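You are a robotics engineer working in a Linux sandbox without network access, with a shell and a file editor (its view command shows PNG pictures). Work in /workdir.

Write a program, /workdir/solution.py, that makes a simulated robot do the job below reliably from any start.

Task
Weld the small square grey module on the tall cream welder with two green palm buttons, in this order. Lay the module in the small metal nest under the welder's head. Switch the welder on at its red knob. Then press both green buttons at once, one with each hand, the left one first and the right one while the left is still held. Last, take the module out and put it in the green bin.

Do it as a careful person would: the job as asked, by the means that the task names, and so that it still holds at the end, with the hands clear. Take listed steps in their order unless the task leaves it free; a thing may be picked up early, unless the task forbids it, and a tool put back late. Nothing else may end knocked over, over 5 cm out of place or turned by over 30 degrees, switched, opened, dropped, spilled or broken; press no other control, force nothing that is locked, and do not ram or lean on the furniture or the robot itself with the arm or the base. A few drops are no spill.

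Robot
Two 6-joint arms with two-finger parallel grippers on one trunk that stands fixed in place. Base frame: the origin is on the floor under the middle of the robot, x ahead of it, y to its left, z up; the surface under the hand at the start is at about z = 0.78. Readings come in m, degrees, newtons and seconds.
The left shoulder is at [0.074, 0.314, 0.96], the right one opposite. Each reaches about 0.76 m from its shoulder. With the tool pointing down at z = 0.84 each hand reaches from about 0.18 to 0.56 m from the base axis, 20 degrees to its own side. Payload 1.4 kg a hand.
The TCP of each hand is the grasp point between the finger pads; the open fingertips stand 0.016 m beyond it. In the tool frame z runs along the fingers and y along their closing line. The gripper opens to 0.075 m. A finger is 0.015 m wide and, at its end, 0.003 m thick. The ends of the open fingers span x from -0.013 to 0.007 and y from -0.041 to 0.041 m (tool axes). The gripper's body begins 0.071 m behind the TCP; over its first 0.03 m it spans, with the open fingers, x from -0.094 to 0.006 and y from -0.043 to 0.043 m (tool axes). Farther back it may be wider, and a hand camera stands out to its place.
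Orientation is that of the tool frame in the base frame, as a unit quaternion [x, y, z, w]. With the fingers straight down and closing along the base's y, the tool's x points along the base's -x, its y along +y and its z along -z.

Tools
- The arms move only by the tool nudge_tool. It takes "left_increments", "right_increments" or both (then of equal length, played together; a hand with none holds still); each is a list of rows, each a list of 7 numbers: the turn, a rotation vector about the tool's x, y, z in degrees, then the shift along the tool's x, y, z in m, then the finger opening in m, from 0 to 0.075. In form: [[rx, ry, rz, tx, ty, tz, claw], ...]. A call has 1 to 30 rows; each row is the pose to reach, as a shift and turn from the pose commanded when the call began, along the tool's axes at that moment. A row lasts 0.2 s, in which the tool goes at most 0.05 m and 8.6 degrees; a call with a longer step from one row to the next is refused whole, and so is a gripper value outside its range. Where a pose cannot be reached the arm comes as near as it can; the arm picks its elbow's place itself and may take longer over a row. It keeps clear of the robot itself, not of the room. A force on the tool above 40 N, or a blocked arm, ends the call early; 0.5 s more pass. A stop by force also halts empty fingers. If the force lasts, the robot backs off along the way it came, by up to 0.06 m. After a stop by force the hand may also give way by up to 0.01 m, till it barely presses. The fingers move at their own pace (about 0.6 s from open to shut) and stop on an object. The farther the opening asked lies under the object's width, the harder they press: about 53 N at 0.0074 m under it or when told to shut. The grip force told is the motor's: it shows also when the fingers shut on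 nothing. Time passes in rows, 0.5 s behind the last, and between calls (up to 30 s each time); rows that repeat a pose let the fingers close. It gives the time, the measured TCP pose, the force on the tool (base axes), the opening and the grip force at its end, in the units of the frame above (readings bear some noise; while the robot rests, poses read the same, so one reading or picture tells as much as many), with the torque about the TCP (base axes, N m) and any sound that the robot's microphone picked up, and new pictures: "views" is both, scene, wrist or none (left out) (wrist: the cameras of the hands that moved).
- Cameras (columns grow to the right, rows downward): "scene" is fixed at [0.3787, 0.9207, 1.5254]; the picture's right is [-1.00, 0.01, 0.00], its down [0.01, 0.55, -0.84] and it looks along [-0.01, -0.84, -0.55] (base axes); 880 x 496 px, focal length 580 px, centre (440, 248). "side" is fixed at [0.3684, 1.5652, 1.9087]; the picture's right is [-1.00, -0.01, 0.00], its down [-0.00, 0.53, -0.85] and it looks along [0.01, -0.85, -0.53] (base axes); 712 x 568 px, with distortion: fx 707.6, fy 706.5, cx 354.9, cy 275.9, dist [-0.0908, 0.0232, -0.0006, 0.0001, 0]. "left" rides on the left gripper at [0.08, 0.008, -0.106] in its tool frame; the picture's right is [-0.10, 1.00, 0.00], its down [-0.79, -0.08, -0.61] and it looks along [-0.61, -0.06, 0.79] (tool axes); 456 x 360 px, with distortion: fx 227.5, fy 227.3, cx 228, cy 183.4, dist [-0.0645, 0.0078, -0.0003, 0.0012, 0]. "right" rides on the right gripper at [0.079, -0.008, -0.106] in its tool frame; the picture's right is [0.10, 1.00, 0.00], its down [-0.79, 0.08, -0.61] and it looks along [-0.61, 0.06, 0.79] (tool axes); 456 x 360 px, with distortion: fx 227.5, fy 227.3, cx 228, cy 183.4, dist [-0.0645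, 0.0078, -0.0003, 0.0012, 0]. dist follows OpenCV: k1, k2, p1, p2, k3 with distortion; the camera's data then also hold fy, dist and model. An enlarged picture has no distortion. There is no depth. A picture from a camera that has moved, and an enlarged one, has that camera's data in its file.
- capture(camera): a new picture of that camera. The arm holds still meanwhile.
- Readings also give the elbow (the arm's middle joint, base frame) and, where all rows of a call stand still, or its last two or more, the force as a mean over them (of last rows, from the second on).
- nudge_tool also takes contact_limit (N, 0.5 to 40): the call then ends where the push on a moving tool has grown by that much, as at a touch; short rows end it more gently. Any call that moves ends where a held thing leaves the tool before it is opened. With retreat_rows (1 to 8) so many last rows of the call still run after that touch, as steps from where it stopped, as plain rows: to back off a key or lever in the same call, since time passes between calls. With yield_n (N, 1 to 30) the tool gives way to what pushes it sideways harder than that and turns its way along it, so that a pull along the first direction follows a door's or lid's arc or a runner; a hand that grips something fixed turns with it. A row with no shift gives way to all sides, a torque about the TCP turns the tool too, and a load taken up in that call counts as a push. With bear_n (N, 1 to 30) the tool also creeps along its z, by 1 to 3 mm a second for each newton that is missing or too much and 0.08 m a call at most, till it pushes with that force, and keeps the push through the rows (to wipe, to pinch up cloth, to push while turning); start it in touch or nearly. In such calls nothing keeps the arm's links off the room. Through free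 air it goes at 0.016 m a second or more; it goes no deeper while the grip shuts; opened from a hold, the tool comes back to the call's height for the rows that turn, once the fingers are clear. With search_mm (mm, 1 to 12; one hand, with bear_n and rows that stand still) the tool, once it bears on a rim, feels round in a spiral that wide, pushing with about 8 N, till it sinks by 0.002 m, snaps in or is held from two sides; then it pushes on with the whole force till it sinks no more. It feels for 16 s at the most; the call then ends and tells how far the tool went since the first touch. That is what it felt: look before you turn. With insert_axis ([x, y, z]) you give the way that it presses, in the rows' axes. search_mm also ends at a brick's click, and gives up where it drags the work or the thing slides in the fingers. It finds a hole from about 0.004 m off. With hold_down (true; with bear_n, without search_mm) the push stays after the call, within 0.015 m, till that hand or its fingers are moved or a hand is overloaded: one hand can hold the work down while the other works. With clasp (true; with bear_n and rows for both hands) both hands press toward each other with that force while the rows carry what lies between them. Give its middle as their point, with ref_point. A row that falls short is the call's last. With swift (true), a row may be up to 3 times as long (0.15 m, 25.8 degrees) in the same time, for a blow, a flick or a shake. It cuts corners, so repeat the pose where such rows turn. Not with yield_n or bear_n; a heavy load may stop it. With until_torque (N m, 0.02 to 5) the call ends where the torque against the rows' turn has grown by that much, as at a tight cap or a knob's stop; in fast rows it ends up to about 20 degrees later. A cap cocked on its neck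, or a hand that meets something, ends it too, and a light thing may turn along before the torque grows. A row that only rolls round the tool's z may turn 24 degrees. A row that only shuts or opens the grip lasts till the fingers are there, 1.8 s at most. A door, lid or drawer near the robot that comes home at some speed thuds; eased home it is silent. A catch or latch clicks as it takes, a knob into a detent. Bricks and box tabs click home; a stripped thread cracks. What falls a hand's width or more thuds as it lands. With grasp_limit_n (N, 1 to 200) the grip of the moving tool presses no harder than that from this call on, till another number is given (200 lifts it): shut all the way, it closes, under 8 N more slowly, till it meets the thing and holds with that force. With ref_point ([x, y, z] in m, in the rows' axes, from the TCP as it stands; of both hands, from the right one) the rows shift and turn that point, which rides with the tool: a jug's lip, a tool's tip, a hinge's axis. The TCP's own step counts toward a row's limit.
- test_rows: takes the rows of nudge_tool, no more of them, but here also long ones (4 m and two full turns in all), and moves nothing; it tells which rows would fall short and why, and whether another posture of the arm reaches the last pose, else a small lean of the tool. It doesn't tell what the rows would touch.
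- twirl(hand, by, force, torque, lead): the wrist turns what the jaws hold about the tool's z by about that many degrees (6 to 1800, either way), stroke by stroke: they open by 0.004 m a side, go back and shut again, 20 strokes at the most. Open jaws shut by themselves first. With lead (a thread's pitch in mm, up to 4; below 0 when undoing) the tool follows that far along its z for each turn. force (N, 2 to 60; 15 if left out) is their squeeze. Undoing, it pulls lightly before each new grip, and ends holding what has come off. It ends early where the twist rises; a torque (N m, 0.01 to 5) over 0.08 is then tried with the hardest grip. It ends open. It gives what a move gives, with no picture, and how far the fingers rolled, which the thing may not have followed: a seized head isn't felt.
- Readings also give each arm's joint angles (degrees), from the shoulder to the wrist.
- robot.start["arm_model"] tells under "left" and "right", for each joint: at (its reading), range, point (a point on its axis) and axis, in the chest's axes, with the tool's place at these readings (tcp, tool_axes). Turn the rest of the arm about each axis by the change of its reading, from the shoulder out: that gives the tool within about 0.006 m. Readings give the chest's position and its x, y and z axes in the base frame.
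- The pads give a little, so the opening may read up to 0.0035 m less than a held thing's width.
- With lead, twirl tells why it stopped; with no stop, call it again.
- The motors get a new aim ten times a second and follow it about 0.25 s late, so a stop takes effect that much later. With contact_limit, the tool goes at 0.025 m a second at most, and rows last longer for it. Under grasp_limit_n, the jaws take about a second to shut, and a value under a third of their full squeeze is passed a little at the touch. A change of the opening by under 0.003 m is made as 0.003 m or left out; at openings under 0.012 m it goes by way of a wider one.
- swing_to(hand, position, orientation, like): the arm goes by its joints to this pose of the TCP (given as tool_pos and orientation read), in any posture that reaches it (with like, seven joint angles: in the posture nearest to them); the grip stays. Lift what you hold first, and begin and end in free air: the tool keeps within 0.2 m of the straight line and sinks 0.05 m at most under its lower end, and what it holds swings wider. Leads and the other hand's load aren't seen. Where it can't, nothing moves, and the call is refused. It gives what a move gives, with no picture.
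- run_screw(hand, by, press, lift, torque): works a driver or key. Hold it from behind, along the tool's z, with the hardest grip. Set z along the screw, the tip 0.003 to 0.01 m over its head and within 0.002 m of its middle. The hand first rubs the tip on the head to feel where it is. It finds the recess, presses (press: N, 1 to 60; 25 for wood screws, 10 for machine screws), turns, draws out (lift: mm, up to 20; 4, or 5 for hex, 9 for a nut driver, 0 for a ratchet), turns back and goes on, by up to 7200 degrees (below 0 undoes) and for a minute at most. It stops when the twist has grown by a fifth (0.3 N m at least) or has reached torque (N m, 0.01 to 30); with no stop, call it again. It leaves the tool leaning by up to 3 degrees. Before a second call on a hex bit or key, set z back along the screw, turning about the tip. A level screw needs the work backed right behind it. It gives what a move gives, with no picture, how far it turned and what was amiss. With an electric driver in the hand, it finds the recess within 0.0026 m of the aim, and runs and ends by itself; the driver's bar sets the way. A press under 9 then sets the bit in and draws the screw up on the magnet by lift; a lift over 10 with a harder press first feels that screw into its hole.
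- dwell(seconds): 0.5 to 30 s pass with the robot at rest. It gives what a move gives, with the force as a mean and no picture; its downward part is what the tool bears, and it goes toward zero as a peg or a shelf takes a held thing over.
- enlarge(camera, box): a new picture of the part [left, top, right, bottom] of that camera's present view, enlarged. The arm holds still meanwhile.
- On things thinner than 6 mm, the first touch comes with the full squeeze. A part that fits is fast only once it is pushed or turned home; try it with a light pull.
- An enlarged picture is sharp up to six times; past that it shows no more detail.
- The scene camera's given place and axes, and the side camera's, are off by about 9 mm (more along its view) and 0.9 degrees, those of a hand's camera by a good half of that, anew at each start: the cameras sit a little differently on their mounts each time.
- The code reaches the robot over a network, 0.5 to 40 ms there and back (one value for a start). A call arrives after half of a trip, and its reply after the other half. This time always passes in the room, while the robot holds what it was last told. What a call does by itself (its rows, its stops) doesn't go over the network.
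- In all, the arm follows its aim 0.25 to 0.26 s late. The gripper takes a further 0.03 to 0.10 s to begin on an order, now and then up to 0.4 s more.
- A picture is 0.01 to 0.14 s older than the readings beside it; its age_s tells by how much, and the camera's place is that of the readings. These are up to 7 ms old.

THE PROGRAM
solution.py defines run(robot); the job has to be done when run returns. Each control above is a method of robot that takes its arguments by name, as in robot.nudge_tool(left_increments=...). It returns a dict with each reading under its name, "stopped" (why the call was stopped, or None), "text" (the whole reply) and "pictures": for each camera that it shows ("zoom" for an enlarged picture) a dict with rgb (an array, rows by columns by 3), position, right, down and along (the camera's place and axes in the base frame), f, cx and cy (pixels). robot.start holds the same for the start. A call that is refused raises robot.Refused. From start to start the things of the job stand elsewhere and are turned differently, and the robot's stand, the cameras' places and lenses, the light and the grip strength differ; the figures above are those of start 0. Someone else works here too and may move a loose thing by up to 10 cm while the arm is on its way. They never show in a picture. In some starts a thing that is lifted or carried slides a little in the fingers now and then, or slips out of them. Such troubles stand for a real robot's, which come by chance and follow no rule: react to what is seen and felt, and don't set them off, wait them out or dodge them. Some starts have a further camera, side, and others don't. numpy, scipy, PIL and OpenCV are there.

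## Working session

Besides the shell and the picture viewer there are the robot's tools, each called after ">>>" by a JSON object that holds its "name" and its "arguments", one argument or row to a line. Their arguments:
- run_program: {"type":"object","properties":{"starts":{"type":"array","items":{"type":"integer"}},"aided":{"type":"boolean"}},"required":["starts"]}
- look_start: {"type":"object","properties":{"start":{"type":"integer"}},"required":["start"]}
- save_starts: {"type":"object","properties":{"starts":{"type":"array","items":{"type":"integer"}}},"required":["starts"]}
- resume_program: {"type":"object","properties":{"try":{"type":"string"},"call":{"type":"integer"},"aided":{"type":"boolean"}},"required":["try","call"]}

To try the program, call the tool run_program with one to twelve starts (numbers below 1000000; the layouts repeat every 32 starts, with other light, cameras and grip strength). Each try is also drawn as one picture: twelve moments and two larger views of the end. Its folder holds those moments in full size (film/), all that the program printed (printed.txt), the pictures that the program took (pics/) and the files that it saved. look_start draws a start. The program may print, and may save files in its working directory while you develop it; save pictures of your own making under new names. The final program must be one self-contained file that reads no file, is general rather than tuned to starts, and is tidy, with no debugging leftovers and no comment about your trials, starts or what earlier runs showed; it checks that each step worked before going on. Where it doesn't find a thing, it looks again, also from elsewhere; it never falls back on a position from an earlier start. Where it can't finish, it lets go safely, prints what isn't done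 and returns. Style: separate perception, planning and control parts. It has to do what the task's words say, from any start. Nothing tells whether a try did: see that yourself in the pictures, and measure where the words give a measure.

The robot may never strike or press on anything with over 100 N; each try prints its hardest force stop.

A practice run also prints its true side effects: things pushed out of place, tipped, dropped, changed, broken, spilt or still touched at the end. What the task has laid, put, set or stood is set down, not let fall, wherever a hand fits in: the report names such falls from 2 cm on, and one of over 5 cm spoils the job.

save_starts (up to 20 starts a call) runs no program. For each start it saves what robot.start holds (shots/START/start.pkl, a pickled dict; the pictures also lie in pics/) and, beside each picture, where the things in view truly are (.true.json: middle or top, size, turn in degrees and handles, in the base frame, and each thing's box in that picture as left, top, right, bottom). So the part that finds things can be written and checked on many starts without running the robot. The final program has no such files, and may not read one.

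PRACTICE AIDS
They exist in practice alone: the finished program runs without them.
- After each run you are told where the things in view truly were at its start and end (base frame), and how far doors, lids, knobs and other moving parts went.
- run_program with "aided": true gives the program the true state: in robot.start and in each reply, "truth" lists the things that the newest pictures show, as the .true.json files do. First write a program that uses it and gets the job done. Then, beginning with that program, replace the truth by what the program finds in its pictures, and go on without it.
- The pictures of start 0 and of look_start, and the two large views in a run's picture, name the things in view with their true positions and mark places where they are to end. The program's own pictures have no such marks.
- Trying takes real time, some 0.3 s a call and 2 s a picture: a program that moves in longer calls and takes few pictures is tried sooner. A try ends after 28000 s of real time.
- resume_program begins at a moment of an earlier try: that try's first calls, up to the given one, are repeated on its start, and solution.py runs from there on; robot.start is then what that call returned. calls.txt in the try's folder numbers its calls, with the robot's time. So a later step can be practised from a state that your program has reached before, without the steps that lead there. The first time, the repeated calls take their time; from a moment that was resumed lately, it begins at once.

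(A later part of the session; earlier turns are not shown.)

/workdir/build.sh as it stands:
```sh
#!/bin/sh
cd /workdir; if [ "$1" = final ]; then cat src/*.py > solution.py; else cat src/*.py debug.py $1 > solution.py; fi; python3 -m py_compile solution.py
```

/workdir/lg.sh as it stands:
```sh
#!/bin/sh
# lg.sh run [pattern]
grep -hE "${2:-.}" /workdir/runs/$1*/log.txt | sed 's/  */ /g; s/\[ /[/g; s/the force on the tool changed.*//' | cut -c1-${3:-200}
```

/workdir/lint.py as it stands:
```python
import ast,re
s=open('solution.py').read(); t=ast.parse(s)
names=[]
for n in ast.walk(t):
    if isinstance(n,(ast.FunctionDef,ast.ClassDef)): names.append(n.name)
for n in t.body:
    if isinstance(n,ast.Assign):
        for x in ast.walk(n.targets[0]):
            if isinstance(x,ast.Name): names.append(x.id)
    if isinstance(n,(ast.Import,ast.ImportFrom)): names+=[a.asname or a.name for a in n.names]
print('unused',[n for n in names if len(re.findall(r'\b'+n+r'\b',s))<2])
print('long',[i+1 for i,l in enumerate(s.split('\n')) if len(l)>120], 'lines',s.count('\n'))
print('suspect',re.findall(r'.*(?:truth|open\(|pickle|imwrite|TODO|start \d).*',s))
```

>>> {"name": "run_program", "arguments": {
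  "starts": [18,22,30,12],
  "aided": true
}}

```text
start 18: the program ran to its end; ended at 323 s after 250 calls; force stops 0; side effects: none; picture: runs/051_start18/film.png
truly, at the start (base frame, m): switch module middle [0.687, 0.386, 0.79], turned 0.0 degrees; ultrasonic welder nest top [0.69, 0.05, 0.825], turned -90.0 degrees; ultrasonic welder power switch middle [0.639, 0.05, 1.07], turned to -0.0 degrees (shut 0.0, open 90.0); ultrasonic welder left palm button middle [0.64, 0.165, 0.822], slid to -0.0 (shut 0.0, open 0.004); ultrasonic welder right palm button middle [0.64, -0.065, 0.822], slid to -0.0 (shut 0.0, open 0.004); parts bin middle [0.685, -0.224, 0.81], turned -151.0 degrees; ultrasonic welder tool middle [0.69, 0.05, 0.91], slid to -0.0 (shut 0.0, open 0.012); insulating tape middle [0.775, 0.41, 0.789], turned 0.0 degrees; ultrasonic welder ram middle [0.69, 0.05, 1.008], slid to -0.0 (shut 0.0, open 0.06)
truly, at the end (base frame, m): switch module middle [0.689, 0.049, 0.835], turned -1.0 degrees; ultrasonic welder nest top [0.69, 0.05, 0.825], turned -90.0 degrees; ultrasonic welder power switch middle [0.639, 0.05, 1.07], turned to -0.0 degrees (shut 0.0, open 90.0); ultrasonic welder left palm button middle [0.64, 0.165, 0.822], slid to -0.0 (shut 0.0, open 0.004); ultrasonic welder right palm button middle [0.64, -0.065, 0.822], slid to -0.0 (shut 0.0, open 0.004); parts bin middle [0.685, -0.224, 0.81], turned -151.0 degrees
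truly, parts that move: ultrasonic welder power switch turns from 0 (shut) to 90 (open) degrees: -0 at the start, -0 to -0 on the way, -0 at the end; ultrasonic welder left palm button slides from 0 (shut) to 4 (open) mm: -0 at the start, -0 to -0 on the way, -0 at the end; ultrasonic welder right palm button slides from 0 (shut) to 4 (open) mm: -0 at the start, -0 to -0 on the way, -0 at the end; ultrasonic welder tool slides from 0 (shut) to 12 (open) mm: -0 at the start, -0 to -0 on the way, -0 at the end; ultrasonic welder ram slides from 0 (shut) to 60 (open) mm: -0 at the start, -0 to -0 on the way, -0 at the end
Trying again: the module isn't where it was.
Done: tight.
Done: lay the module in the nest.

start 22: the program ran to its end; ended at 232 s after 187 calls; force stops 0; side effects: none; picture: runs/051_start22/film.png
truly, at the start (base frame, m): switch module middle [0.627, 0.333, 0.79], turned 94.0 degrees; ultrasonic welder nest top [0.64, 0.05, 0.825], turned -90.0 degrees; ultrasonic welder power switch middle [0.589, 0.05, 1.07], turned to -0.0 degrees (shut 0.0, open 90.0); ultrasonic welder left palm button middle [0.59, 0.165, 0.822], slid to -0.0 (shut 0.0, open 0.004); ultrasonic welder right palm button middle [0.59, -0.065, 0.822], slid to -0.0 (shut 0.0, open 0.004); parts bin middle [0.594, -0.251, 0.81], turned -73.0 degrees; insulating tape middle [0.54, 0.452, 0.789], turned 0.0 degrees; ultrasonic welder tool middle [0.64, 0.05, 0.91], slid to -0.0 (shut 0.0, open 0.012); cross screwdriver middle [0.6, -0.68, 0.795], turned 15.0 degrees; ultrasonic welder ram middle [0.64, 0.05, 1.008], slid to -0.0 (shut 0.0, open 0.06)
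truly, at the end (base frame, m): switch module middle [0.637, 0.048, 0.835], turned 89.0 degrees; ultrasonic welder nest top [0.64, 0.05, 0.825], turned -90.0 degrees; ultrasonic welder power switch middle [0.589, 0.05, 1.07], turned to -0.0 degrees (shut 0.0, open 90.0); ultrasonic welder left palm button middle [0.59, 0.165, 0.822], slid to -0.0 (shut 0.0, open 0.004); ultrasonic welder right palm button middle [0.59, -0.065, 0.822], slid to -0.0 (shut 0.0, open 0.004); parts bin middle [0.594, -0.251, 0.81], turned -73.0 degrees; insulating tape middle [0.54, 0.452, 0.789], turned 0.0 degrees
truly, parts that move: ultrasonic welder power switch turns from 0 (shut) to 90 (open) degrees: -0 at the start, -0 to -0 on the way, -0 at the end; ultrasonic welder left palm button slides from 0 (shut) to 4 (open) mm: -0 at the start, -0 to -0 on the way, -0 at the end; ultrasonic welder right palm button slides from 0 (shut) to 4 (open) mm: -0 at the start, -0 to -0 on the way, -0 at the end; ultrasonic welder tool slides from 0 (shut) to 12 (open) mm: -0 at the start, -0 to -0 on the way, -0 at the end; ultrasonic welder ram slides from 0 (shut) to 60 (open) mm: -0 at the start, -0 to -0 on the way, -0 at the end
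Done: tight.
Done: lay the module in the nest.

start 30: the program ran to its end; ended at 237 s after 184 calls; force stops 0; side effects: none; picture: runs/051_start30/film.png
truly, at the start (base frame, m): switch module middle [0.634, 0.369, 0.79], turned -82.0 degrees; ultrasonic welder nest top [0.69, 0.05, 0.825], turned -90.0 degrees; ultrasonic welder power switch middle [0.639, 0.05, 1.07], turned to -0.0 degrees (shut 0.0, open 90.0); ultrasonic welder left palm button middle [0.64, 0.165, 0.822], slid to -0.0 (shut 0.0, open 0.004); ultrasonic welder right palm button middle [0.64, -0.065, 0.822], slid to -0.0 (shut 0.0, open 0.004); parts bin middle [0.663, -0.263, 0.81], turned 143.0 degrees; ultrasonic welder tool middle [0.69, 0.05, 0.91], slid to -0.0 (shut 0.0, open 0.012); insulating tape middle [0.752, 0.41, 0.789], turned 0.0 degrees; ultrasonic welder ram middle [0.69, 0.05, 1.008], slid to -0.0 (shut 0.0, open 0.06)
truly, at the end (base frame, m): switch module middle [0.69, 0.051, 0.835], turned -90.0 degrees; ultrasonic welder nest top [0.69, 0.05, 0.825], turned -90.0 degrees; ultrasonic welder power switch middle [0.639, 0.05, 1.07], turned to -0.0 degrees (shut 0.0, open 90.0); ultrasonic welder left palm button middle [0.64, 0.165, 0.822], slid to -0.0 (shut 0.0, open 0.004); ultrasonic welder right palm button middle [0.64, -0.065, 0.822], slid to -0.0 (shut 0.0, open 0.004); parts bin middle [0.663, -0.263, 0.81], turned 143.0 degrees
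truly, parts that move: ultrasonic welder power switch turns from 0 (shut) to 90 (open) degrees: -0 at the start, -0 to -0 on the way, -0 at the end; ultrasonic welder left palm button slides from 0 (shut) to 4 (open) mm: -0 at the start, -0 to -0 on the way, -0 at the end; ultrasonic welder right palm button slides from 0 (shut) to 4 (open) mm: -0 at the start, -0 to -0 on the way, -0 at the end; ultrasonic welder tool slides from 0 (shut) to 12 (open) mm: -0 at the start, -0 to -0 on the way, -0 at the end; ultrasonic welder ram slides from 0 (shut) to 60 (open) mm: -0 at the start, -0 to -0 on the way, -0 at the end
Done: tight.
Done: lay the module in the nest.

start 12: the program ran to its end; ended at 312 s after 240 calls; force stops 0; side effects: none; picture: runs/051_start12/film.png
truly, at the start (base frame, m): switch module middle [0.67, 0.217, 0.79], turned -4.0 degrees; ultrasonic welder nest top [0.69, 0.0, 0.825], turned -90.0 degrees; ultrasonic welder power switch middle [0.639, 0.0, 1.07], turned to -0.0 degrees (shut 0.0, open 90.0); ultrasonic welder left palm button middle [0.64, 0.115, 0.822], slid to -0.0 (shut 0.0, open 0.004); ultrasonic welder right palm button middle [0.64, -0.115, 0.822], slid to -0.0 (shut 0.0, open 0.004); parts bin middle [0.683, -0.312, 0.81], turned 161.0 degrees; insulating tape middle [0.713, 0.36, 0.789], turned 0.0 degrees; ultrasonic welder tool middle [0.69, 0.0, 0.91], slid to -0.0 (shut 0.0, open 0.012); ultrasonic welder ram middle [0.69, 0.0, 1.008], slid to -0.0 (shut 0.0, open 0.06)
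truly, at the end (base frame, m): switch module middle [0.69, -0.002, 0.835], turned -1.0 degrees; ultrasonic welder nest top [0.69, 0.0, 0.825], turned -90.0 degrees; ultrasonic welder power switch middle [0.639, 0.0, 1.07], turned to -0.0 degrees (shut 0.0, open 90.0); ultrasonic welder left palm button middle [0.64, 0.115, 0.822], slid to -0.0 (shut 0.0, open 0.004); ultrasonic welder right palm button middle [0.64, -0.115, 0.822], slid to -0.0 (shut 0.0, open 0.004); parts bin middle [0.683, -0.312, 0.81], turned 161.0 degrees
truly, parts that move: ultrasonic welder power switch turns from 0 (shut) to 90 (open) degrees: -0 at the start, -0 to -0 on the way, -0 at the end; ultrasonic welder left palm button slides from 0 (shut) to 4 (open) mm: -0 at the start, -0 to -0 on the way, -0 at the end; ultrasonic welder right palm button slides from 0 (shut) to 4 (open) mm: -0 at the start, -0 to -0 on the way, -0 at the end; ultrasonic welder tool slides from 0 (shut) to 12 (open) mm: -0 at the start, -0 to -0 on the way, -0 at the end; ultrasonic welder ram slides from 0 (shut) to 60 (open) mm: -0 at the start, -0 to -0 on the way, -0 at the end
Trying again: the module isn't where it was.
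Trying again: the fingers met something on their way down.
Done: tight.
Done: lay the module in the nest.
```

```bash
cd /workdir; for s in 18 22 30 12; do echo == $s; ./lg.sh 051_start$s 'PLAN|PRINT|feel' 170 | sed -n '/tight now/,$p' | head -9; done; echo; ./lg.sh 051_start12 'PLAN|PRINT|feel' 170 | sed '/tight now/q' | tail -12
```

```text
== 18
[122 162] PLAN tight now TRUE [0. 187. -45.] yaw 16 tilt 0
[122 162] PRINT Done: tight.
[130 171] PLAN push left tilt 44 heading -38 tip [14. -41.3 7. ] from [-1. 187.6] -74 by [39.4 38.3] cost 2.6
[143 190] feel left short 2.6 miss [1.3 -0.3 2.5] rot [-0.1 -0.4 0.2] TRUE [0. 187. -45.] yaw 16 tilt 0
[147 196] feel left short 0.7 miss [0.7 -1.2 3.6] rot [-0.3 -0.7 0.1] TRUE [42. 203. -45.] yaw 16 tilt 0
[158 206] PLAN push left tilt 52 heading -8 tip [0. -37.7 7. ] from [41.5 202.5] 16 by [-8.4 28.8] cost 2.7
[175 231] feel left short 0.6 miss [-1.9 0.1 0.6] rot [0.1 0.1 0. ] TRUE [42. 203. -45.] yaw 16 tilt 0
[178 235] feel left short 10.6 miss [4.6 -9. 7.2] rot [1.2 -2. -0.2] TRUE [39. 223. -45.] yaw 13 tilt 0
[185 241] PLAN left tilt 49 yaw 13 -> [-133. 80. -45.] -0 cost 3.8 edge -0.21799999999999997 room 16.6 24.0
== 22
[104 127] PLAN tight now TRUE [36. 191. -45.] yaw -6 tilt 0
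[104 127] PRINT Done: tight.
[111 135] PLAN push left tilt 36 heading -6 tip [-14. -32.5 7. ] from [36.4 190.9] -6 by [17. 24.7] cost 2.3
[120 148] feel left short 3.0 miss [0.1 -1.4 3.1] rot [-0.1 -0.1 0.3] TRUE [36. 191. -45.] yaw -6 tilt 0
[123 152] feel left short 8.7 miss [3. -10. 11.5] rot [1.5 -1.5 0.6] TRUE [44. 205. -45.] yaw -4 tilt 0
[130 159] PLAN left tilt 40 yaw -4 -> [-133. 80. -45.] -0 cost 4.2 edge -0.20599999999999996 room 11.4 24.0
[139 169] feel left short 2.7 miss [0.4 -0.6 2.8] rot [-0.3 -0.1 -0. ] TRUE [44. 205. -45.] yaw -4 tilt 0
[146 181] feel left short 5.7 miss [1.5 1.3 5.7] rot [-0.2 -0.2 0.3] TRUE [-133. 86. -45.] yaw -1 tilt 2
[154 188] PLAN left tilt 67 yaw -1 -> [0. 0. 0.] -0 cost 2.2 edge -0.20599999999999996 room 27.5 9.299999999999999
== 30
[98 127] PLAN tight now TRUE [-47. 190. -45.] yaw 1 tilt 0
[98 127] PRINT Done: tight.
[105 134] PLAN push left tilt 36 heading 1 tip [0. -32.5 7. ] from [-45.9 189.9] 1 by [-0.3 30. ] cost 2.5
[116 151] feel left short 4.6 miss [0.8 -0.7 4.6] rot [0.2 -0.3 -0.2] TRUE [-47. 190. -45.] yaw 1 tilt 0
[119 155] feel left short 13.8 miss [5.4 -12.3 7.7] rot [2. -1.5 -0.1] TRUE [-44. 210. -45.] yaw 1 tilt 0
[125 161] PLAN left tilt 36 yaw 1 -> [-133. 120. -45.] -0 cost 3.6 edge -0.21799999999999997 room 14.1 24.0
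[133 171] feel left short 1.1 miss [-0.9 0. 1.1] rot [-0. 0.3 0. ] TRUE [-44. 210. -45.] yaw 1 tilt 0
[140 182] feel left short 5.9 miss [1.6 0. 5.9] rot [0. -0.2 -0.1] TRUE [-136. 119. -45.] yaw 0 tilt 0
[149 191] PLAN left tilt 67 yaw -1 -> [0. 0. 0.] -0 cost 2.3 edge -0.21799999999999997 room 27.5 9.299999999999999
== 12
[154 203] PLAN tight now TRUE [25. 191. -45.] yaw -4 tilt 0
[154 203] PRINT Done: tight.
[161 211] PLAN push left tilt 52 heading -4 tip [14. -32.5 7. ] from [25.2 190.8] -4 by [-12.3 27.3] cost 2.6
[173 228] feel left short 5.6 miss [1.8 -0.6 5.6] rot [-0.2 -0.6 -0.3] TRUE [25. 191. -45.] yaw -4 tilt 0
[176 232] feel left short 6.7 miss [1.6 -6.6 1.2] rot [1.2 -0.4 -0.1] TRUE [26. 209. -45.] yaw -13 tilt 0
[182 238] PLAN left tilt 49 yaw -13 -> [-133. 80. -45.] -0 cost 3.6 edge -0.20599999999999996 room 16.6 24.0
[190 248] feel left short 2.0 miss [-0.9 1.5 2. ] rot [-0.3 0. 0.1] TRUE [26. 209. -45.] yaw -13 tilt 0
[198 260] feel left short 5.8 miss [0.6 1.1 5.8] rot [-0.2 -0.2 -0.3] TRUE [-134. 85. -45.] yaw 0 tilt 1
[207 269] PLAN left tilt 67 yaw 0 -> [0. 0. 0.] -0 cost 2.2 edge -0.20599999999999996 room 27.5 9.299999999999999

[37 54] PLAN left tilt 44 yaw -5 -> [30. 235. -45.] -0 cost 0.8 edge -0.20599999999999996 room 21.5 29.0
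[49 64] PRINT Trying again: the module isn't where it was.
[64 89] PLAN left tilt 49 yaw -9 -> [30. 235. -45.] -0 cost 1.6 edge -0.20599999999999996 room 16.6 16.6
[76 102] feel left short 11.5 miss [3.8 -0.5 11.4] rot [-0.1 -0.9 0.1] TRUE [56. 220. -45.] yaw -9 tilt 0
[76 102] PRINT Trying again: the fingers met something on their way down.
[91 128] PLAN left tilt 49 yaw -9 -> [30. 235. -45.] -0 cost 1.7 edge -0.20599999999999996 room 16.6 16.6
[106 144] feel left short -3.7 miss [-0.3 0.3 -3.7] rot [0. 0.7 -0.1] TRUE [56. 220. -45.] yaw -9 tilt 0
[125 167] feel left short 8.6 miss [0.6 -0.5 8.6] rot [0.1 -0.7 0.2] TRUE [27. 235. -40.] yaw 0 tilt 2
[133 174] PLAN forced push 48.23415701983057
[143 188] feel left short 2.9 miss [-0.4 -0.7 2.9] rot [-0. 0.1 0.1] TRUE [24. 236. -45.] yaw 0 tilt 0
[146 193] feel left short 2.0 miss [1.5 1.3 5.2] rot [-0.7 -0.6 -0.1] TRUE [25. 191. -45.] yaw -4 tilt 0
[154 203] PLAN tight now TRUE [25. 191. -45.] yaw -4 tilt 0
```

```bash
cd /workdir; ./build.sh final; python3 lint.py; awk 'length>120' solution.py | wc -l; wc -l solution.py; grep -n -i "truth\|open(\|pickle\|debug\|start [0-9]" solution.py; cp solution.py old/final_052.py; cp -r src old/src_052; head -12 solution.py
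```

```text
unused []
long [] lines 2136
suspect []
0
2136 solution.py
import contextlib
import functools
import itertools
from collections import Counter
from dataclasses import dataclass

import cv2
import numpy as np
from scipy.ndimage import map_coordinates, maximum_filter
from scipy.spatial import ConvexHull
from scipy.spatial.transform import Rotation
```

>>> {"name": "run_program", "arguments": {
  "starts": [192,193,194,195,196,197,198,199,200,201,202,203]
}}

```text
start 192: the program ran to its end; ended at 301 s after 197 calls; force stops 0; side effects: none; picture: runs/052_start192/film.png
truly, at the start (base frame, m): switch module middle [0.547, 0.327, 0.79], turned -165.0 degrees; ultrasonic welder nest top [0.59, 0.1, 0.825], turned -90.0 degrees; ultrasonic welder power switch middle [0.539, 0.1, 1.07], turned to -0.0 degrees (shut 0.0, open 90.0); ultrasonic welder left palm button middle [0.54, 0.215, 0.822], slid to -0.0 (shut 0.0, open 0.004); ultrasonic welder right palm button middle [0.54, -0.015, 0.822], slid to -0.0 (shut 0.0, open 0.004); parts bin middle [0.509, -0.194, 0.81], turned 100.0 degrees; insulating tape middle [0.49, 0.506, 0.789], turned 0.0 degrees; cross screwdriver middle [0.55, -0.63, 0.795], turned 15.0 degrees; ultrasonic welder tool middle [0.59, 0.1, 0.91], slid to -0.0 (shut 0.0, open 0.012)
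truly, at the end (base frame, m): switch module middle [0.507, -0.17, 0.794], turned -155.0 degrees; ultrasonic welder nest top [0.59, 0.1, 0.825], turned -90.0 degrees; ultrasonic welder power switch middle [0.539, 0.1, 1.07], turned to 90.0 degrees (shut 0.0, open 90.0); ultrasonic welder left palm button middle [0.54, 0.215, 0.822], slid to -0.0 (shut 0.0, open 0.004); ultrasonic welder right palm button middle [0.54, -0.015, 0.822], slid to -0.0 (shut 0.0, open 0.004); parts bin middle [0.509, -0.194, 0.81], turned 100.0 degrees; insulating tape middle [0.49, 0.506, 0.789], turned 0.0 degrees; cross screwdriver middle [0.55, -0.63, 0.795], turned 15.0 degrees; ultrasonic welder ram middle [0.59, 0.1, 1.008], slid to -0.0 (shut 0.0, open 0.06); screw station power switch middle [0.547, -0.685, 0.825], turned to -0.0 degrees (shut 0.0, open 90.0); ultrasonic welder tool middle [0.59, 0.1, 0.91], slid to -0.0 (shut 0.0, open 0.012)
truly, parts that move: ultrasonic welder power switch turns from 0 (shut) to 90 (open) degrees: -0 at the start, -0 to 90 on the way, 90 at the end; ultrasonic welder left palm button slides from 0 (shut) to 4 (open) mm: -0 at the start, -0 to 4 on the way, -0 at the end; ultrasonic welder right palm button slides from 0 (shut) to 4 (open) mm: -0 at the start, -0 to 4 on the way, -0 at the end; ultrasonic welder tool slides from 0 (shut) to 12 (open) mm: -0 at the start, -0 to 6.8 on the way, -0 at the end; ultrasonic welder ram slides from 0 (shut) to 60 (open) mm: -0 at the start, -0 to 60 on the way, -0 at the end; screw station power switch turns from 0 (shut) to 90 (open) degrees: -0 at the start, -0 to -0 on the way, -0 at the end
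Trying again: the module isn't where it was.
Done: lay the module in the nest.
Done: switch the welder on.
Done: press both green buttons.
Done: put the module in the green bin.

start 193: the program ran to its end; ended at 292 s after 185 calls; force stops 0; side effects: none; picture: runs/052_start193/film.png
truly, at the start (base frame, m): switch module middle [0.587, 0.342, 0.79], turned -106.0 degrees; ultrasonic welder nest top [0.69, 0.05, 0.825], turned -90.0 degrees; ultrasonic welder power switch middle [0.639, 0.05, 1.07], turned to -0.0 degrees (shut 0.0, open 90.0); ultrasonic welder left palm button middle [0.64, 0.165, 0.822], slid to -0.0 (shut 0.0, open 0.004); ultrasonic welder right palm button middle [0.64, -0.065, 0.822], slid to -0.0 (shut 0.0, open 0.004); parts bin middle [0.644, -0.261, 0.81], turned 170.0 degrees; insulating tape middle [0.59, 0.475, 0.789], turned 0.0 degrees
truly, at the end (base frame, m): switch module middle [0.598, -0.254, 0.794], turned -100.0 degrees; ultrasonic welder nest top [0.69, 0.05, 0.825], turned -90.0 degrees; ultrasonic welder power switch middle [0.639, 0.05, 1.07], turned to 90.0 degrees (shut 0.0, open 90.0); ultrasonic welder left palm button middle [0.64, 0.165, 0.822], slid to -0.0 (shut 0.0, open 0.004); ultrasonic welder right palm button middle [0.64, -0.065, 0.822], slid to -0.0 (shut 0.0, open 0.004); parts bin middle [0.644, -0.261, 0.81], turned 170.0 degrees; insulating tape middle [0.59, 0.475, 0.789], turned 0.0 degrees
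truly, parts that move: ultrasonic welder power switch turns from 0 (shut) to 90 (open) degrees: -0 at the start, -0 to 90 on the way, 90 at the end; ultrasonic welder left palm button slides from 0 (shut) to 4 (open) mm: -0 at the start, -0 to 4 on the way, -0 at the end; ultrasonic welder right palm button slides from 0 (shut) to 4 (open) mm: -0 at the start, -0 to 4 on the way, -0 at the end; ultrasonic welder tool slides from 0 (shut) to 12 (open) mm: -0 at the start, -0 to -0 on the way, -0 at the end; ultrasonic welder ram slides from 0 (shut) to 60 (open) mm: -0 at the start, -0 to -0 on the way, -0 at the end
Done: lay the module in the nest.
Done: switch the welder on.
Done: press both green buttons.
Done: put the module in the green bin.

start 194: the program ran to its end; ended at 327 s after 205 calls; force stops 0; side effects: none; picture: runs/052_start194/film.png
truly, at the start (base frame, m): switch module middle [0.586, 0.26, 0.79], turned -144.0 degrees; ultrasonic welder nest top [0.69, 0.0, 0.825], turned -90.0 degrees; ultrasonic welder power switch middle [0.639, 0.0, 1.07], turned to -0.0 degrees (shut 0.0, open 90.0); ultrasonic welder left palm button middle [0.64, 0.115, 0.822], slid to -0.0 (shut 0.0, open 0.004); ultrasonic welder right palm button middle [0.64, -0.115, 0.822], slid to -0.0 (shut 0.0, open 0.004); parts bin middle [0.636, -0.27, 0.81], turned -33.0 degrees; insulating tape middle [0.653, 0.36, 0.789], turned 0.0 degrees; ultrasonic welder tool middle [0.69, 0.0, 0.91], slid to -0.0 (shut 0.0, open 0.012); ultrasonic welder ram middle [0.69, 0.0, 1.008], slid to -0.0 (shut 0.0, open 0.06)
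truly, at the end (base frame, m): switch module middle [0.639, -0.258, 0.794], turned -139.0 degrees; ultrasonic welder nest top [0.69, 0.0, 0.825], turned -90.0 degrees; ultrasonic welder power switch middle [0.639, 0.0, 1.07], turned to 90.0 degrees (shut 0.0, open 90.0); ultrasonic welder left palm button middle [0.64, 0.115, 0.822], slid to -0.0 (shut 0.0, open 0.004); ultrasonic welder right palm button middle [0.64, -0.115, 0.822], slid to -0.0 (shut 0.0, open 0.004); parts bin middle [0.636, -0.27, 0.81], turned -33.0 degrees; insulating tape middle [0.653, 0.36, 0.789], turned 0.0 degrees
truly, parts that move: ultrasonic welder power switch turns from 0 (shut) to 90 (open) degrees: -0 at the start, -0 to 90 on the way, 90 at the end; ultrasonic welder left palm button slides from 0 (shut) to 4 (open) mm: -0 at the start, -0 to 4 on the way, -0 at the end; ultrasonic welder right palm button slides from 0 (shut) to 4 (open) mm: -0 at the start, -0 to 4 on the way, -0 at the end; ultrasonic welder tool slides from 0 (shut) to 12 (open) mm: -0 at the start, -0 to -0 on the way, -0 at the end; ultrasonic welder ram slides from 0 (shut) to 60 (open) mm: -0 at the start, -0 to -0 on the way, -0 at the end
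Trying again: the module isn't where it was.
Done: lay the module in the nest.
Done: switch the welder on.
Done: press both green buttons.
Done: put the module in the green bin.

start 195: the program ran to its end; ended at 269 s after 172 calls; force stops 0; side effects: none; picture: runs/052_start195/film.png
truly, at the start (base frame, m): switch module middle [0.519, 0.21, 0.79], turned 82.0 degrees; ultrasonic welder nest top [0.64, 0.05, 0.825], turned -90.0 degrees; ultrasonic welder power switch middle [0.589, 0.05, 1.07], turned to -0.0 degrees (shut 0.0, open 90.0); ultrasonic welder left palm button middle [0.59, 0.165, 0.822], slid to -0.0 (shut 0.0, open 0.004); ultrasonic welder right palm button middle [0.59, -0.065, 0.822], slid to -0.0 (shut 0.0, open 0.004); parts bin middle [0.588, -0.254, 0.81], turned 127.0 degrees; insulating tape middle [0.54, 0.301, 0.789], turned 0.0 degrees; ultrasonic welder tool middle [0.64, 0.05, 0.91], slid to -0.0 (shut 0.0, open 0.012); ultrasonic welder ram middle [0.64, 0.05, 1.008], slid to -0.0 (shut 0.0, open 0.06); cross screwdriver middle [0.6, -0.68, 0.795], turned 15.0 degrees
truly, at the end (base frame, m): switch module middle [0.581, -0.248, 0.794], turned 128.0 degrees; ultrasonic welder nest top [0.64, 0.05, 0.825], turned -90.0 degrees; ultrasonic welder power switch middle [0.589, 0.05, 1.07], turned to 90.0 degrees (shut 0.0, open 90.0); ultrasonic welder left palm button middle [0.59, 0.165, 0.822], slid to -0.0 (shut 0.0, open 0.004); ultrasonic welder right palm button middle [0.59, -0.065, 0.822], slid to -0.0 (shut 0.0, open 0.004); parts bin middle [0.588, -0.254, 0.81], turned 127.0 degrees; insulating tape middle [0.54, 0.301, 0.789], turned 0.0 degrees
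truly, parts that move: ultrasonic welder power switch turns from 0 (shut) to 90 (open) degrees: -0 at the start, -0 to 90 on the way, 90 at the end; ultrasonic welder left palm button slides from 0 (shut) to 4 (open) mm: -0 at the start, -0 to 4 on the way, -0 at the end; ultrasonic welder right palm button slides from 0 (shut) to 4 (open) mm: -0 at the start, -0 to 4 on the way, -0 at the end; ultrasonic welder tool slides from 0 (shut) to 12 (open) mm: -0 at the start, -0 to 6.8 on the way, -0 at the end; ultrasonic welder ram slides from 0 (shut) to 60 (open) mm: -0 at the start, -0 to 60 on the way, -0 at the end
Done: lay the module in the nest.
Done: switch the welder on.
Done: press both green buttons.
Done: put the module in the green bin.

start 196: the program ran to its end; ended at 331 s after 207 calls; force stops 0; side effects: none; picture: runs/052_start196/film.png
truly, at the start (base frame, m): switch module middle [0.661, 0.187, 0.79], turned 49.0 degrees; ultrasonic welder nest top [0.69, 0.0, 0.825], turned -90.0 degrees; ultrasonic welder power switch middle [0.639, 0.0, 1.07], turned to -0.0 degrees (shut 0.0, open 90.0); ultrasonic welder left palm button middle [0.64, 0.115, 0.822], slid to -0.0 (shut 0.0, open 0.004); ultrasonic welder right palm button middle [0.64, -0.115, 0.822], slid to -0.0 (shut 0.0, open 0.004); parts bin middle [0.581, -0.275, 0.81], turned -105.0 degrees; insulating tape middle [0.655, 0.36, 0.789], turned 0.0 degrees; ultrasonic welder tool middle [0.69, 0.0, 0.91], slid to -0.0 (shut 0.0, open 0.012); ultrasonic welder ram middle [0.69, 0.0, 1.008], slid to -0.0 (shut 0.0, open 0.06)
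truly, at the end (base frame, m): switch module middle [0.602, -0.252, 0.794], turned 89.0 degrees; ultrasonic welder nest top [0.69, 0.0, 0.825], turned -90.0 degrees; ultrasonic welder power switch middle [0.639, 0.0, 1.07], turned to 90.0 degrees (shut 0.0, open 90.0); ultrasonic welder left palm button middle [0.64, 0.115, 0.822], slid to -0.0 (shut 0.0, open 0.004); ultrasonic welder right palm button middle [0.64, -0.115, 0.822], slid to -0.0 (shut 0.0, open 0.004); parts bin middle [0.581, -0.275, 0.81], turned -105.0 degrees; insulating tape middle [0.655, 0.36, 0.789], turned 0.0 degrees
truly, parts that move: ultrasonic welder power switch turns from 0 (shut) to 90 (open) degrees: -0 at the start, -0 to 90 on the way, 90 at the end; ultrasonic welder left palm button slides from 0 (shut) to 4 (open) mm: -0 at the start, -0 to 4 on the way, -0 at the end; ultrasonic welder right palm button slides from 0 (shut) to 4 (open) mm: -0 at the start, -0 to 4 on the way, -0 at the end; ultrasonic welder tool slides from 0 (shut) to 12 (open) mm: -0 at the start, -0 to 6.8 on the way, -0 at the end; ultrasonic welder ram slides from 0 (shut) to 60 (open) mm: -0 at the start, -0 to 60 on the way, -0 at the end
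Done: lay the module in the nest.
Done: switch the welder on.
Done: press both green buttons.
Done: put the module in the green bin.

start 197: the program ran to its end; ended at 281 s after 177 calls; force stops 0; side effects: none; picture: runs/052_start197/film.png
truly, at the start (base frame, m): switch module middle [0.49, 0.116, 0.79], turned -80.0 degrees; ultrasonic welder nest top [0.64, 0.0, 0.825], turned -90.0 degrees; ultrasonic welder power switch middle [0.589, 0.0, 1.07], turned to -0.0 degrees (shut 0.0, open 90.0); ultrasonic welder left palm button middle [0.59, 0.115, 0.822], slid to -0.0 (shut 0.0, open 0.004); ultrasonic welder right palm button middle [0.59, -0.115, 0.822], slid to -0.0 (shut 0.0, open 0.004); parts bin middle [0.548, -0.345, 0.81], turned 73.0 degrees; insulating tape middle [0.54, 0.297, 0.789], turned 0.0 degrees; ultrasonic welder tool middle [0.64, 0.0, 0.91], slid to -0.0 (shut 0.0, open 0.012); ultrasonic welder ram middle [0.64, 0.0, 1.008], slid to -0.0 (shut 0.0, open 0.06)
truly, at the end (base frame, m): switch module middle [0.552, -0.321, 0.794], turned -92.0 degrees; ultrasonic welder nest top [0.64, 0.0, 0.825], turned -90.0 degrees; ultrasonic welder power switch middle [0.589, 0.0, 1.07], turned to 90.0 degrees (shut 0.0, open 90.0); ultrasonic welder left palm button middle [0.59, 0.115, 0.822], slid to -0.0 (shut 0.0, open 0.004); ultrasonic welder right palm button middle [0.59, -0.115, 0.822], slid to -0.0 (shut 0.0, open 0.004); parts bin middle [0.548, -0.345, 0.81], turned 73.0 degrees; insulating tape middle [0.54, 0.297, 0.789], turned 0.0 degrees
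truly, parts that move: ultrasonic welder power switch turns from 0 (shut) to 90 (open) degrees: -0 at the start, -0 to 90 on the way, 90 at the end; ultrasonic welder left palm button slides from 0 (shut) to 4 (open) mm: -0 at the start, -0 to 4 on the way, -0 at the end; ultrasonic welder right palm button slides from 0 (shut) to 4 (open) mm: -0 at the start, -0 to 4 on the way, -0 at the end; ultrasonic welder tool slides from 0 (shut) to 12 (open) mm: -0 at the start, -0 to -0 on the way, -0 at the end; ultrasonic welder ram slides from 0 (shut) to 60 (open) mm: -0 at the start, -0 to -0 on the way, -0 at the end
Done: lay the module in the nest.
Done: switch the welder on.
Done: press both green buttons.
Done: put the module in the green bin.

start 198: the program ran to its end; ended at 298 s after 189 calls; force stops 0; side effects: none; picture: runs/052_start198/film.png
truly, at the start (base frame, m): switch module middle [0.535, 0.188, 0.79], turned 62.0 degrees; ultrasonic welder nest top [0.69, 0.1, 0.825], turned -90.0 degrees; ultrasonic welder power switch middle [0.639, 0.1, 1.07], turned to -0.0 degrees (shut 0.0, open 90.0); ultrasonic welder left palm button middle [0.64, 0.215, 0.822], slid to -0.0 (shut 0.0, open 0.004); ultrasonic welder right palm button middle [0.64, -0.015, 0.822], slid to -0.0 (shut 0.0, open 0.004); parts bin middle [0.589, -0.207, 0.81], turned 17.0 degrees; insulating tape middle [0.59, 0.373, 0.789], turned 0.0 degrees; ultrasonic welder tool middle [0.69, 0.1, 0.91], slid to -0.0 (shut 0.0, open 0.012); ultrasonic welder ram middle [0.69, 0.1, 1.008], slid to -0.0 (shut 0.0, open 0.06); cross screwdriver middle [0.65, -0.63, 0.795], turned 15.0 degrees
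truly, at the end (base frame, m): switch module middle [0.585, -0.23, 0.794], turned 48.0 degrees; ultrasonic welder nest top [0.69, 0.1, 0.825], turned -90.0 degrees; ultrasonic welder power switch middle [0.639, 0.1, 1.07], turned to 90.0 degrees (shut 0.0, open 90.0); ultrasonic welder left palm button middle [0.64, 0.215, 0.822], slid to -0.0 (shut 0.0, open 0.004); ultrasonic welder right palm button middle [0.64, -0.015, 0.822], slid to -0.0 (shut 0.0, open 0.004); parts bin middle [0.589, -0.207, 0.81], turned 17.0 degrees; insulating tape middle [0.59, 0.373, 0.789], turned 0.0 degrees
truly, parts that move: ultrasonic welder power switch turns from 0 (shut) to 90 (open) degrees: -0 at the start, -0 to 90 on the way, 90 at the end; ultrasonic welder left palm button slides from 0 (shut) to 4 (open) mm: -0 at the start, -0 to 4 on the way, -0 at the end; ultrasonic welder right palm button slides from 0 (shut) to 4 (open) mm: -0 at the start, -0 to 4 on the way, -0 at the end; ultrasonic welder tool slides from 0 (shut) to 12 (open) mm: -0 at the start, -0 to -0 on the way, -0 at the end; ultrasonic welder ram slides from 0 (shut) to 60 (open) mm: -0 at the start, -0 to -0 on the way, -0 at the end
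Done: lay the module in the nest.
Done: switch the welder on.
Done: press both green buttons.
Done: put the module in the green bin.

start 199: the program ran to its end; ended at 317 s after 205 calls; force stops 0; side effects: none; picture: runs/052_start199/film.png
truly, at the start (base frame, m): switch module middle [0.564, 0.105, 0.79], turned 139.0 degrees; ultrasonic welder nest top [0.69, 0.1, 0.825], turned -90.0 degrees; ultrasonic welder power switch middle [0.639, 0.1, 1.07], turned to -0.0 degrees (shut 0.0, open 90.0); ultrasonic welder left palm button middle [0.64, 0.215, 0.822], slid to -0.0 (shut 0.0, open 0.004); ultrasonic welder right palm button middle [0.64, -0.015, 0.822], slid to -0.0 (shut 0.0, open 0.004); parts bin middle [0.604, -0.235, 0.81], turned 35.0 degrees; insulating tape middle [0.59, 0.32, 0.789], turned 0.0 degrees; ultrasonic welder tool middle [0.69, 0.1, 0.91], slid to -0.0 (shut 0.0, open 0.012); ultrasonic welder ram middle [0.69, 0.1, 1.008], slid to -0.0 (shut 0.0, open 0.06); cross screwdriver middle [0.65, -0.63, 0.795], turned 15.0 degrees
truly, at the end (base frame, m): switch module middle [0.594, -0.243, 0.794], turned 141.0 degrees; ultrasonic welder nest top [0.69, 0.1, 0.825], turned -90.0 degrees; ultrasonic welder power switch middle [0.639, 0.1, 1.07], turned to 90.0 degrees (shut 0.0, open 90.0); ultrasonic welder left palm button middle [0.64, 0.215, 0.822], slid to -0.0 (shut 0.0, open 0.004); ultrasonic welder right palm button middle [0.64, -0.015, 0.822], slid to -0.0 (shut 0.0, open 0.004); parts bin middle [0.604, -0.235, 0.81], turned 35.0 degrees; insulating tape middle [0.59, 0.32, 0.789], turned 0.0 degrees
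truly, parts that move: ultrasonic welder power switch turns from 0 (shut) to 90 (open) degrees: -0 at the start, -0 to 90 on the way, 90 at the end; ultrasonic welder left palm button slides from 0 (shut) to 4 (open) mm: -0 at the start, -0 to 4 on the way, -0 at the end; ultrasonic welder right palm button slides from 0 (shut) to 4 (open) mm: -0 at the start, -0 to 4 on the way, -0 at the end; ultrasonic welder tool slides from 0 (shut) to 12 (open) mm: -0 at the start, -0 to 6.8 on the way, -0 at the end; ultrasonic welder ram slides from 0 (shut) to 60 (open) mm: -0 at the start, -0 to 60 on the way, -0 at the end; screw station power switch turns from 0 (shut) to 90 (open) degrees: -0 at the start, -0 to -0 on the way, -0 at the end
Done: lay the module in the nest.
Done: switch the welder on.
Done: press both green buttons.
Done: put the module in the green bin.

start 200: the program ran to its end; ended at 302 s after 195 calls; force stops 0; side effects: none; picture: runs/052_start200/film.png
truly, at the start (base frame, m): switch module middle [0.607, 0.337, 0.79], turned -166.0 degrees; ultrasonic welder nest top [0.64, 0.1, 0.825], turned -90.0 degrees; ultrasonic welder power switch middle [0.589, 0.1, 1.07], turned to -0.0 degrees (shut 0.0, open 90.0); ultrasonic welder left palm button middle [0.59, 0.215, 0.822], slid to -0.0 (shut 0.0, open 0.004); ultrasonic welder right palm button middle [0.59, -0.015, 0.822], slid to -0.0 (shut 0.0, open 0.004); parts bin middle [0.75, -0.2, 0.81], turned 0.0 degrees; cross screwdriver middle [0.6, -0.63, 0.795], turned 15.0 degrees; insulating tape middle [0.71, 0.46, 0.789], turned 0.0 degrees; screw station power switch middle [0.597, -0.685, 0.825], turned to -0.0 degrees (shut 0.0, open 90.0)
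truly, at the end (base frame, m): switch module middle [0.738, -0.201, 0.794], turned 161.0 degrees; ultrasonic welder nest top [0.64, 0.1, 0.825], turned -90.0 degrees; ultrasonic welder power switch middle [0.589, 0.1, 1.07], turned to 90.0 degrees (shut 0.0, open 90.0); ultrasonic welder left palm button middle [0.59, 0.215, 0.822], slid to -0.0 (shut 0.0, open 0.004); ultrasonic welder right palm button middle [0.59, -0.015, 0.822], slid to -0.0 (shut 0.0, open 0.004); parts bin middle [0.75, -0.2, 0.81], turned 0.0 degrees; cross screwdriver middle [0.6, -0.63, 0.795], turned 15.0 degrees
truly, parts that move: ultrasonic welder power switch turns from 0 (shut) to 90 (open) degrees: -0 at the start, -0 to 90 on the way, 90 at the end; ultrasonic welder left palm button slides from 0 (shut) to 4 (open) mm: -0 at the start, -0 to 4 on the way, -0 at the end; ultrasonic welder right palm button slides from 0 (shut) to 4 (open) mm: -0 at the start, -0 to 4 on the way, -0 at the end; screw station power switch turns from 0 (shut) to 90 (open) degrees: -0 at the start, -0 to -0 on the way, -0 at the end; ultrasonic welder tool slides from 0 (shut) to 12 (open) mm: -0 at the start, -0 to 6.8 on the way, -0 at the end; ultrasonic welder ram slides from 0 (shut) to 60 (open) mm: -0 at the start, -0 to 60 on the way, -0 at the end
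Done: lay the module in the nest.
Done: switch the welder on.
Done: press both green buttons.
Done: put the module in the green bin.

start 201: the program ran to its end; ended at 354 s after 229 calls; force stops 0; side effects: none; picture: runs/052_start201/film.png
truly, at the start (base frame, m): switch module middle [0.671, 0.304, 0.79], turned 36.0 degrees; ultrasonic welder nest top [0.69, 0.05, 0.825], turned -90.0 degrees; ultrasonic welder power switch middle [0.639, 0.05, 1.07], turned to -0.0 degrees (shut 0.0, open 90.0); ultrasonic welder left palm button middle [0.64, 0.165, 0.822], slid to -0.0 (shut 0.0, open 0.004); ultrasonic welder right palm button middle [0.64, -0.065, 0.822], slid to -0.0 (shut 0.0, open 0.004); parts bin middle [0.689, -0.236, 0.81], turned 119.0 degrees; insulating tape middle [0.66, 0.41, 0.789], turned 0.0 degrees; ultrasonic welder tool middle [0.69, 0.05, 0.91], slid to -0.0 (shut 0.0, open 0.012); ultrasonic welder ram middle [0.69, 0.05, 1.008], slid to -0.0 (shut 0.0, open 0.06)
truly, at the end (base frame, m): switch module middle [0.696, -0.214, 0.794], turned 29.0 degrees; ultrasonic welder nest top [0.69, 0.05, 0.825], turned -90.0 degrees; ultrasonic welder power switch middle [0.639, 0.05, 1.07], turned to 90.0 degrees (shut 0.0, open 90.0); ultrasonic welder left palm button middle [0.64, 0.165, 0.822], slid to -0.0 (shut 0.0, open 0.004); ultrasonic welder right palm button middle [0.64, -0.065, 0.822], slid to -0.0 (shut 0.0, open 0.004); parts bin middle [0.689, -0.236, 0.81], turned 119.0 degrees; insulating tape middle [0.66, 0.41, 0.789], turned 0.0 degrees
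truly, parts that move: ultrasonic welder power switch turns from 0 (shut) to 90 (open) degrees: -0 at the start, -0 to 90 on the way, 90 at the end; ultrasonic welder left palm button slides from 0 (shut) to 4 (open) mm: -0 at the start, -0 to 4 on the way, -0 at the end; ultrasonic welder right palm button slides from 0 (shut) to 4 (open) mm: -0 at the start, -0 to 4 on the way, -0 at the end; ultrasonic welder tool slides from 0 (shut) to 12 (open) mm: -0 at the start, -0 to -0 on the way, -0 at the end; ultrasonic welder ram slides from 0 (shut) to 60 (open) mm: -0 at the start, -0 to -0 on the way, -0 at the end
Done: lay the module in the nest.
Done: switch the welder on.
Done: press both green buttons.
Done: put the module in the green bin.

start 202: the program ran to its end; ended at 413 s after 260 calls; force stops 0; side effects: none; picture: runs/052_start202/film.png
truly, at the start (base frame, m): switch module middle [0.693, 0.307, 0.79], turned -179.0 degrees; ultrasonic welder nest top [0.69, 0.0, 0.825], turned -90.0 degrees; ultrasonic welder power switch middle [0.639, 0.0, 1.07], turned to -0.0 degrees (shut 0.0, open 90.0); ultrasonic welder left palm button middle [0.64, 0.115, 0.822], slid to -0.0 (shut 0.0, open 0.004); ultrasonic welder right palm button middle [0.64, -0.115, 0.822], slid to -0.0 (shut 0.0, open 0.004); parts bin middle [0.606, -0.244, 0.81], turned -37.0 degrees; insulating tape middle [0.59, 0.431, 0.789], turned 0.0 degrees; ultrasonic welder tool middle [0.69, 0.0, 0.91], slid to -0.0 (shut 0.0, open 0.012); ultrasonic welder ram middle [0.69, 0.0, 1.008], slid to -0.0 (shut 0.0, open 0.06)
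truly, at the end (base frame, m): switch module middle [0.602, -0.23, 0.794], turned -142.0 degrees; ultrasonic welder nest top [0.69, 0.0, 0.825], turned -90.0 degrees; ultrasonic welder power switch middle [0.639, 0.0, 1.07], turned to 90.0 degrees (shut 0.0, open 90.0); ultrasonic welder left palm button middle [0.64, 0.115, 0.822], slid to -0.0 (shut 0.0, open 0.004); ultrasonic welder right palm button middle [0.64, -0.115, 0.822], slid to -0.0 (shut 0.0, open 0.004); parts bin middle [0.606, -0.244, 0.81], turned -38.0 degrees; insulating tape middle [0.59, 0.431, 0.789], turned 0.0 degrees
truly, parts that move: ultrasonic welder power switch turns from 0 (shut) to 90 (open) degrees: -0 at the start, -0 to 90 on the way, 90 at the end; ultrasonic welder left palm button slides from 0 (shut) to 4 (open) mm: -0 at the start, -0 to 4 on the way, -0 at the end; ultrasonic welder right palm button slides from 0 (shut) to 4 (open) mm: -0 at the start, -0 to 4 on the way, -0 at the end; ultrasonic welder tool slides from 0 (shut) to 12 (open) mm: -0 at the start, -0 to 6.8 on the way, -0 at the end; ultrasonic welder ram slides from 0 (shut) to 60 (open) mm: -0 at the start, -0 to 60 on the way, -0 at the end
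Trying again: the module slipped out of the fingers.
Done: lay the module in the nest.
Done: switch the welder on.
Done: press both green buttons.
Trying again: the module slipped out of the fingers.
Done: put the module in the green bin.

start 203: the program ran to its end; ended at 278 s after 175 calls; force stops 0; side effects: none; picture: runs/052_start203/film.png
truly, at the start (base frame, m): switch module middle [0.512, 0.144, 0.79], turned 52.0 degrees; ultrasonic welder nest top [0.64, 0.1, 0.825], turned -90.0 degrees; ultrasonic welder power switch middle [0.589, 0.1, 1.07], turned to -0.0 degrees (shut 0.0, open 90.0); ultrasonic welder left palm button middle [0.59, 0.215, 0.822], slid to -0.0 (shut 0.0, open 0.004); ultrasonic welder right palm button middle [0.59, -0.015, 0.822], slid to -0.0 (shut 0.0, open 0.004); parts bin middle [0.61, -0.287, 0.81], turned 25.0 degrees; insulating tape middle [0.54, 0.417, 0.789], turned 0.0 degrees; ultrasonic welder tool middle [0.64, 0.1, 0.91], slid to -0.0 (shut 0.0, open 0.012); ultrasonic welder ram middle [0.64, 0.1, 1.008], slid to -0.0 (shut 0.0, open 0.06); cross screwdriver middle [0.6, -0.63, 0.795], turned 15.0 degrees; screw station power switch middle [0.597, -0.685, 0.825], turned to -0.0 degrees (shut 0.0, open 90.0)
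truly, at the end (base frame, m): switch module middle [0.605, -0.303, 0.794], turned 40.0 degrees; ultrasonic welder nest top [0.64, 0.1, 0.825], turned -90.0 degrees; ultrasonic welder power switch middle [0.589, 0.1, 1.07], turned to 90.0 degrees (shut 0.0, open 90.0); ultrasonic welder left palm button middle [0.59, 0.215, 0.822], slid to -0.0 (shut 0.0, open 0.004); ultrasonic welder right palm button middle [0.59, -0.015, 0.822], slid to -0.0 (shut 0.0, open 0.004); parts bin middle [0.61, -0.287, 0.81], turned 25.0 degrees; insulating tape middle [0.54, 0.417, 0.789], turned 0.0 degrees; cross screwdriver middle [0.6, -0.63, 0.795], turned 15.0 degrees
truly, parts that move: ultrasonic welder power switch turns from 0 (shut) to 90 (open) degrees: -0 at the start, -0 to 90 on the way, 90 at the end; ultrasonic welder left palm button slides from 0 (shut) to 4 (open) mm: -0 at the start, -0 to 4 on the way, -0 at the end; ultrasonic welder right palm button slides from 0 (shut) to 4 (open) mm: -0 at the start, -0 to 4 on the way, -0 at the end; ultrasonic welder tool slides from 0 (shut) to 12 (open) mm: -0 at the start, -0 to 6.8 on the way, -0 at the end; ultrasonic welder ram slides from 0 (shut) to 60 (open) mm: -0 at the start, -0 to 60 on the way, -0 at the end; screw station power switch turns from 0 (shut) to 90 (open) degrees: -0 at the start, -0 to -0 on the way, -0 at the end
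Done: lay the module in the nest.
Done: switch the welder on.
Done: press both green buttons.
Done: put the module in the green bin.
```

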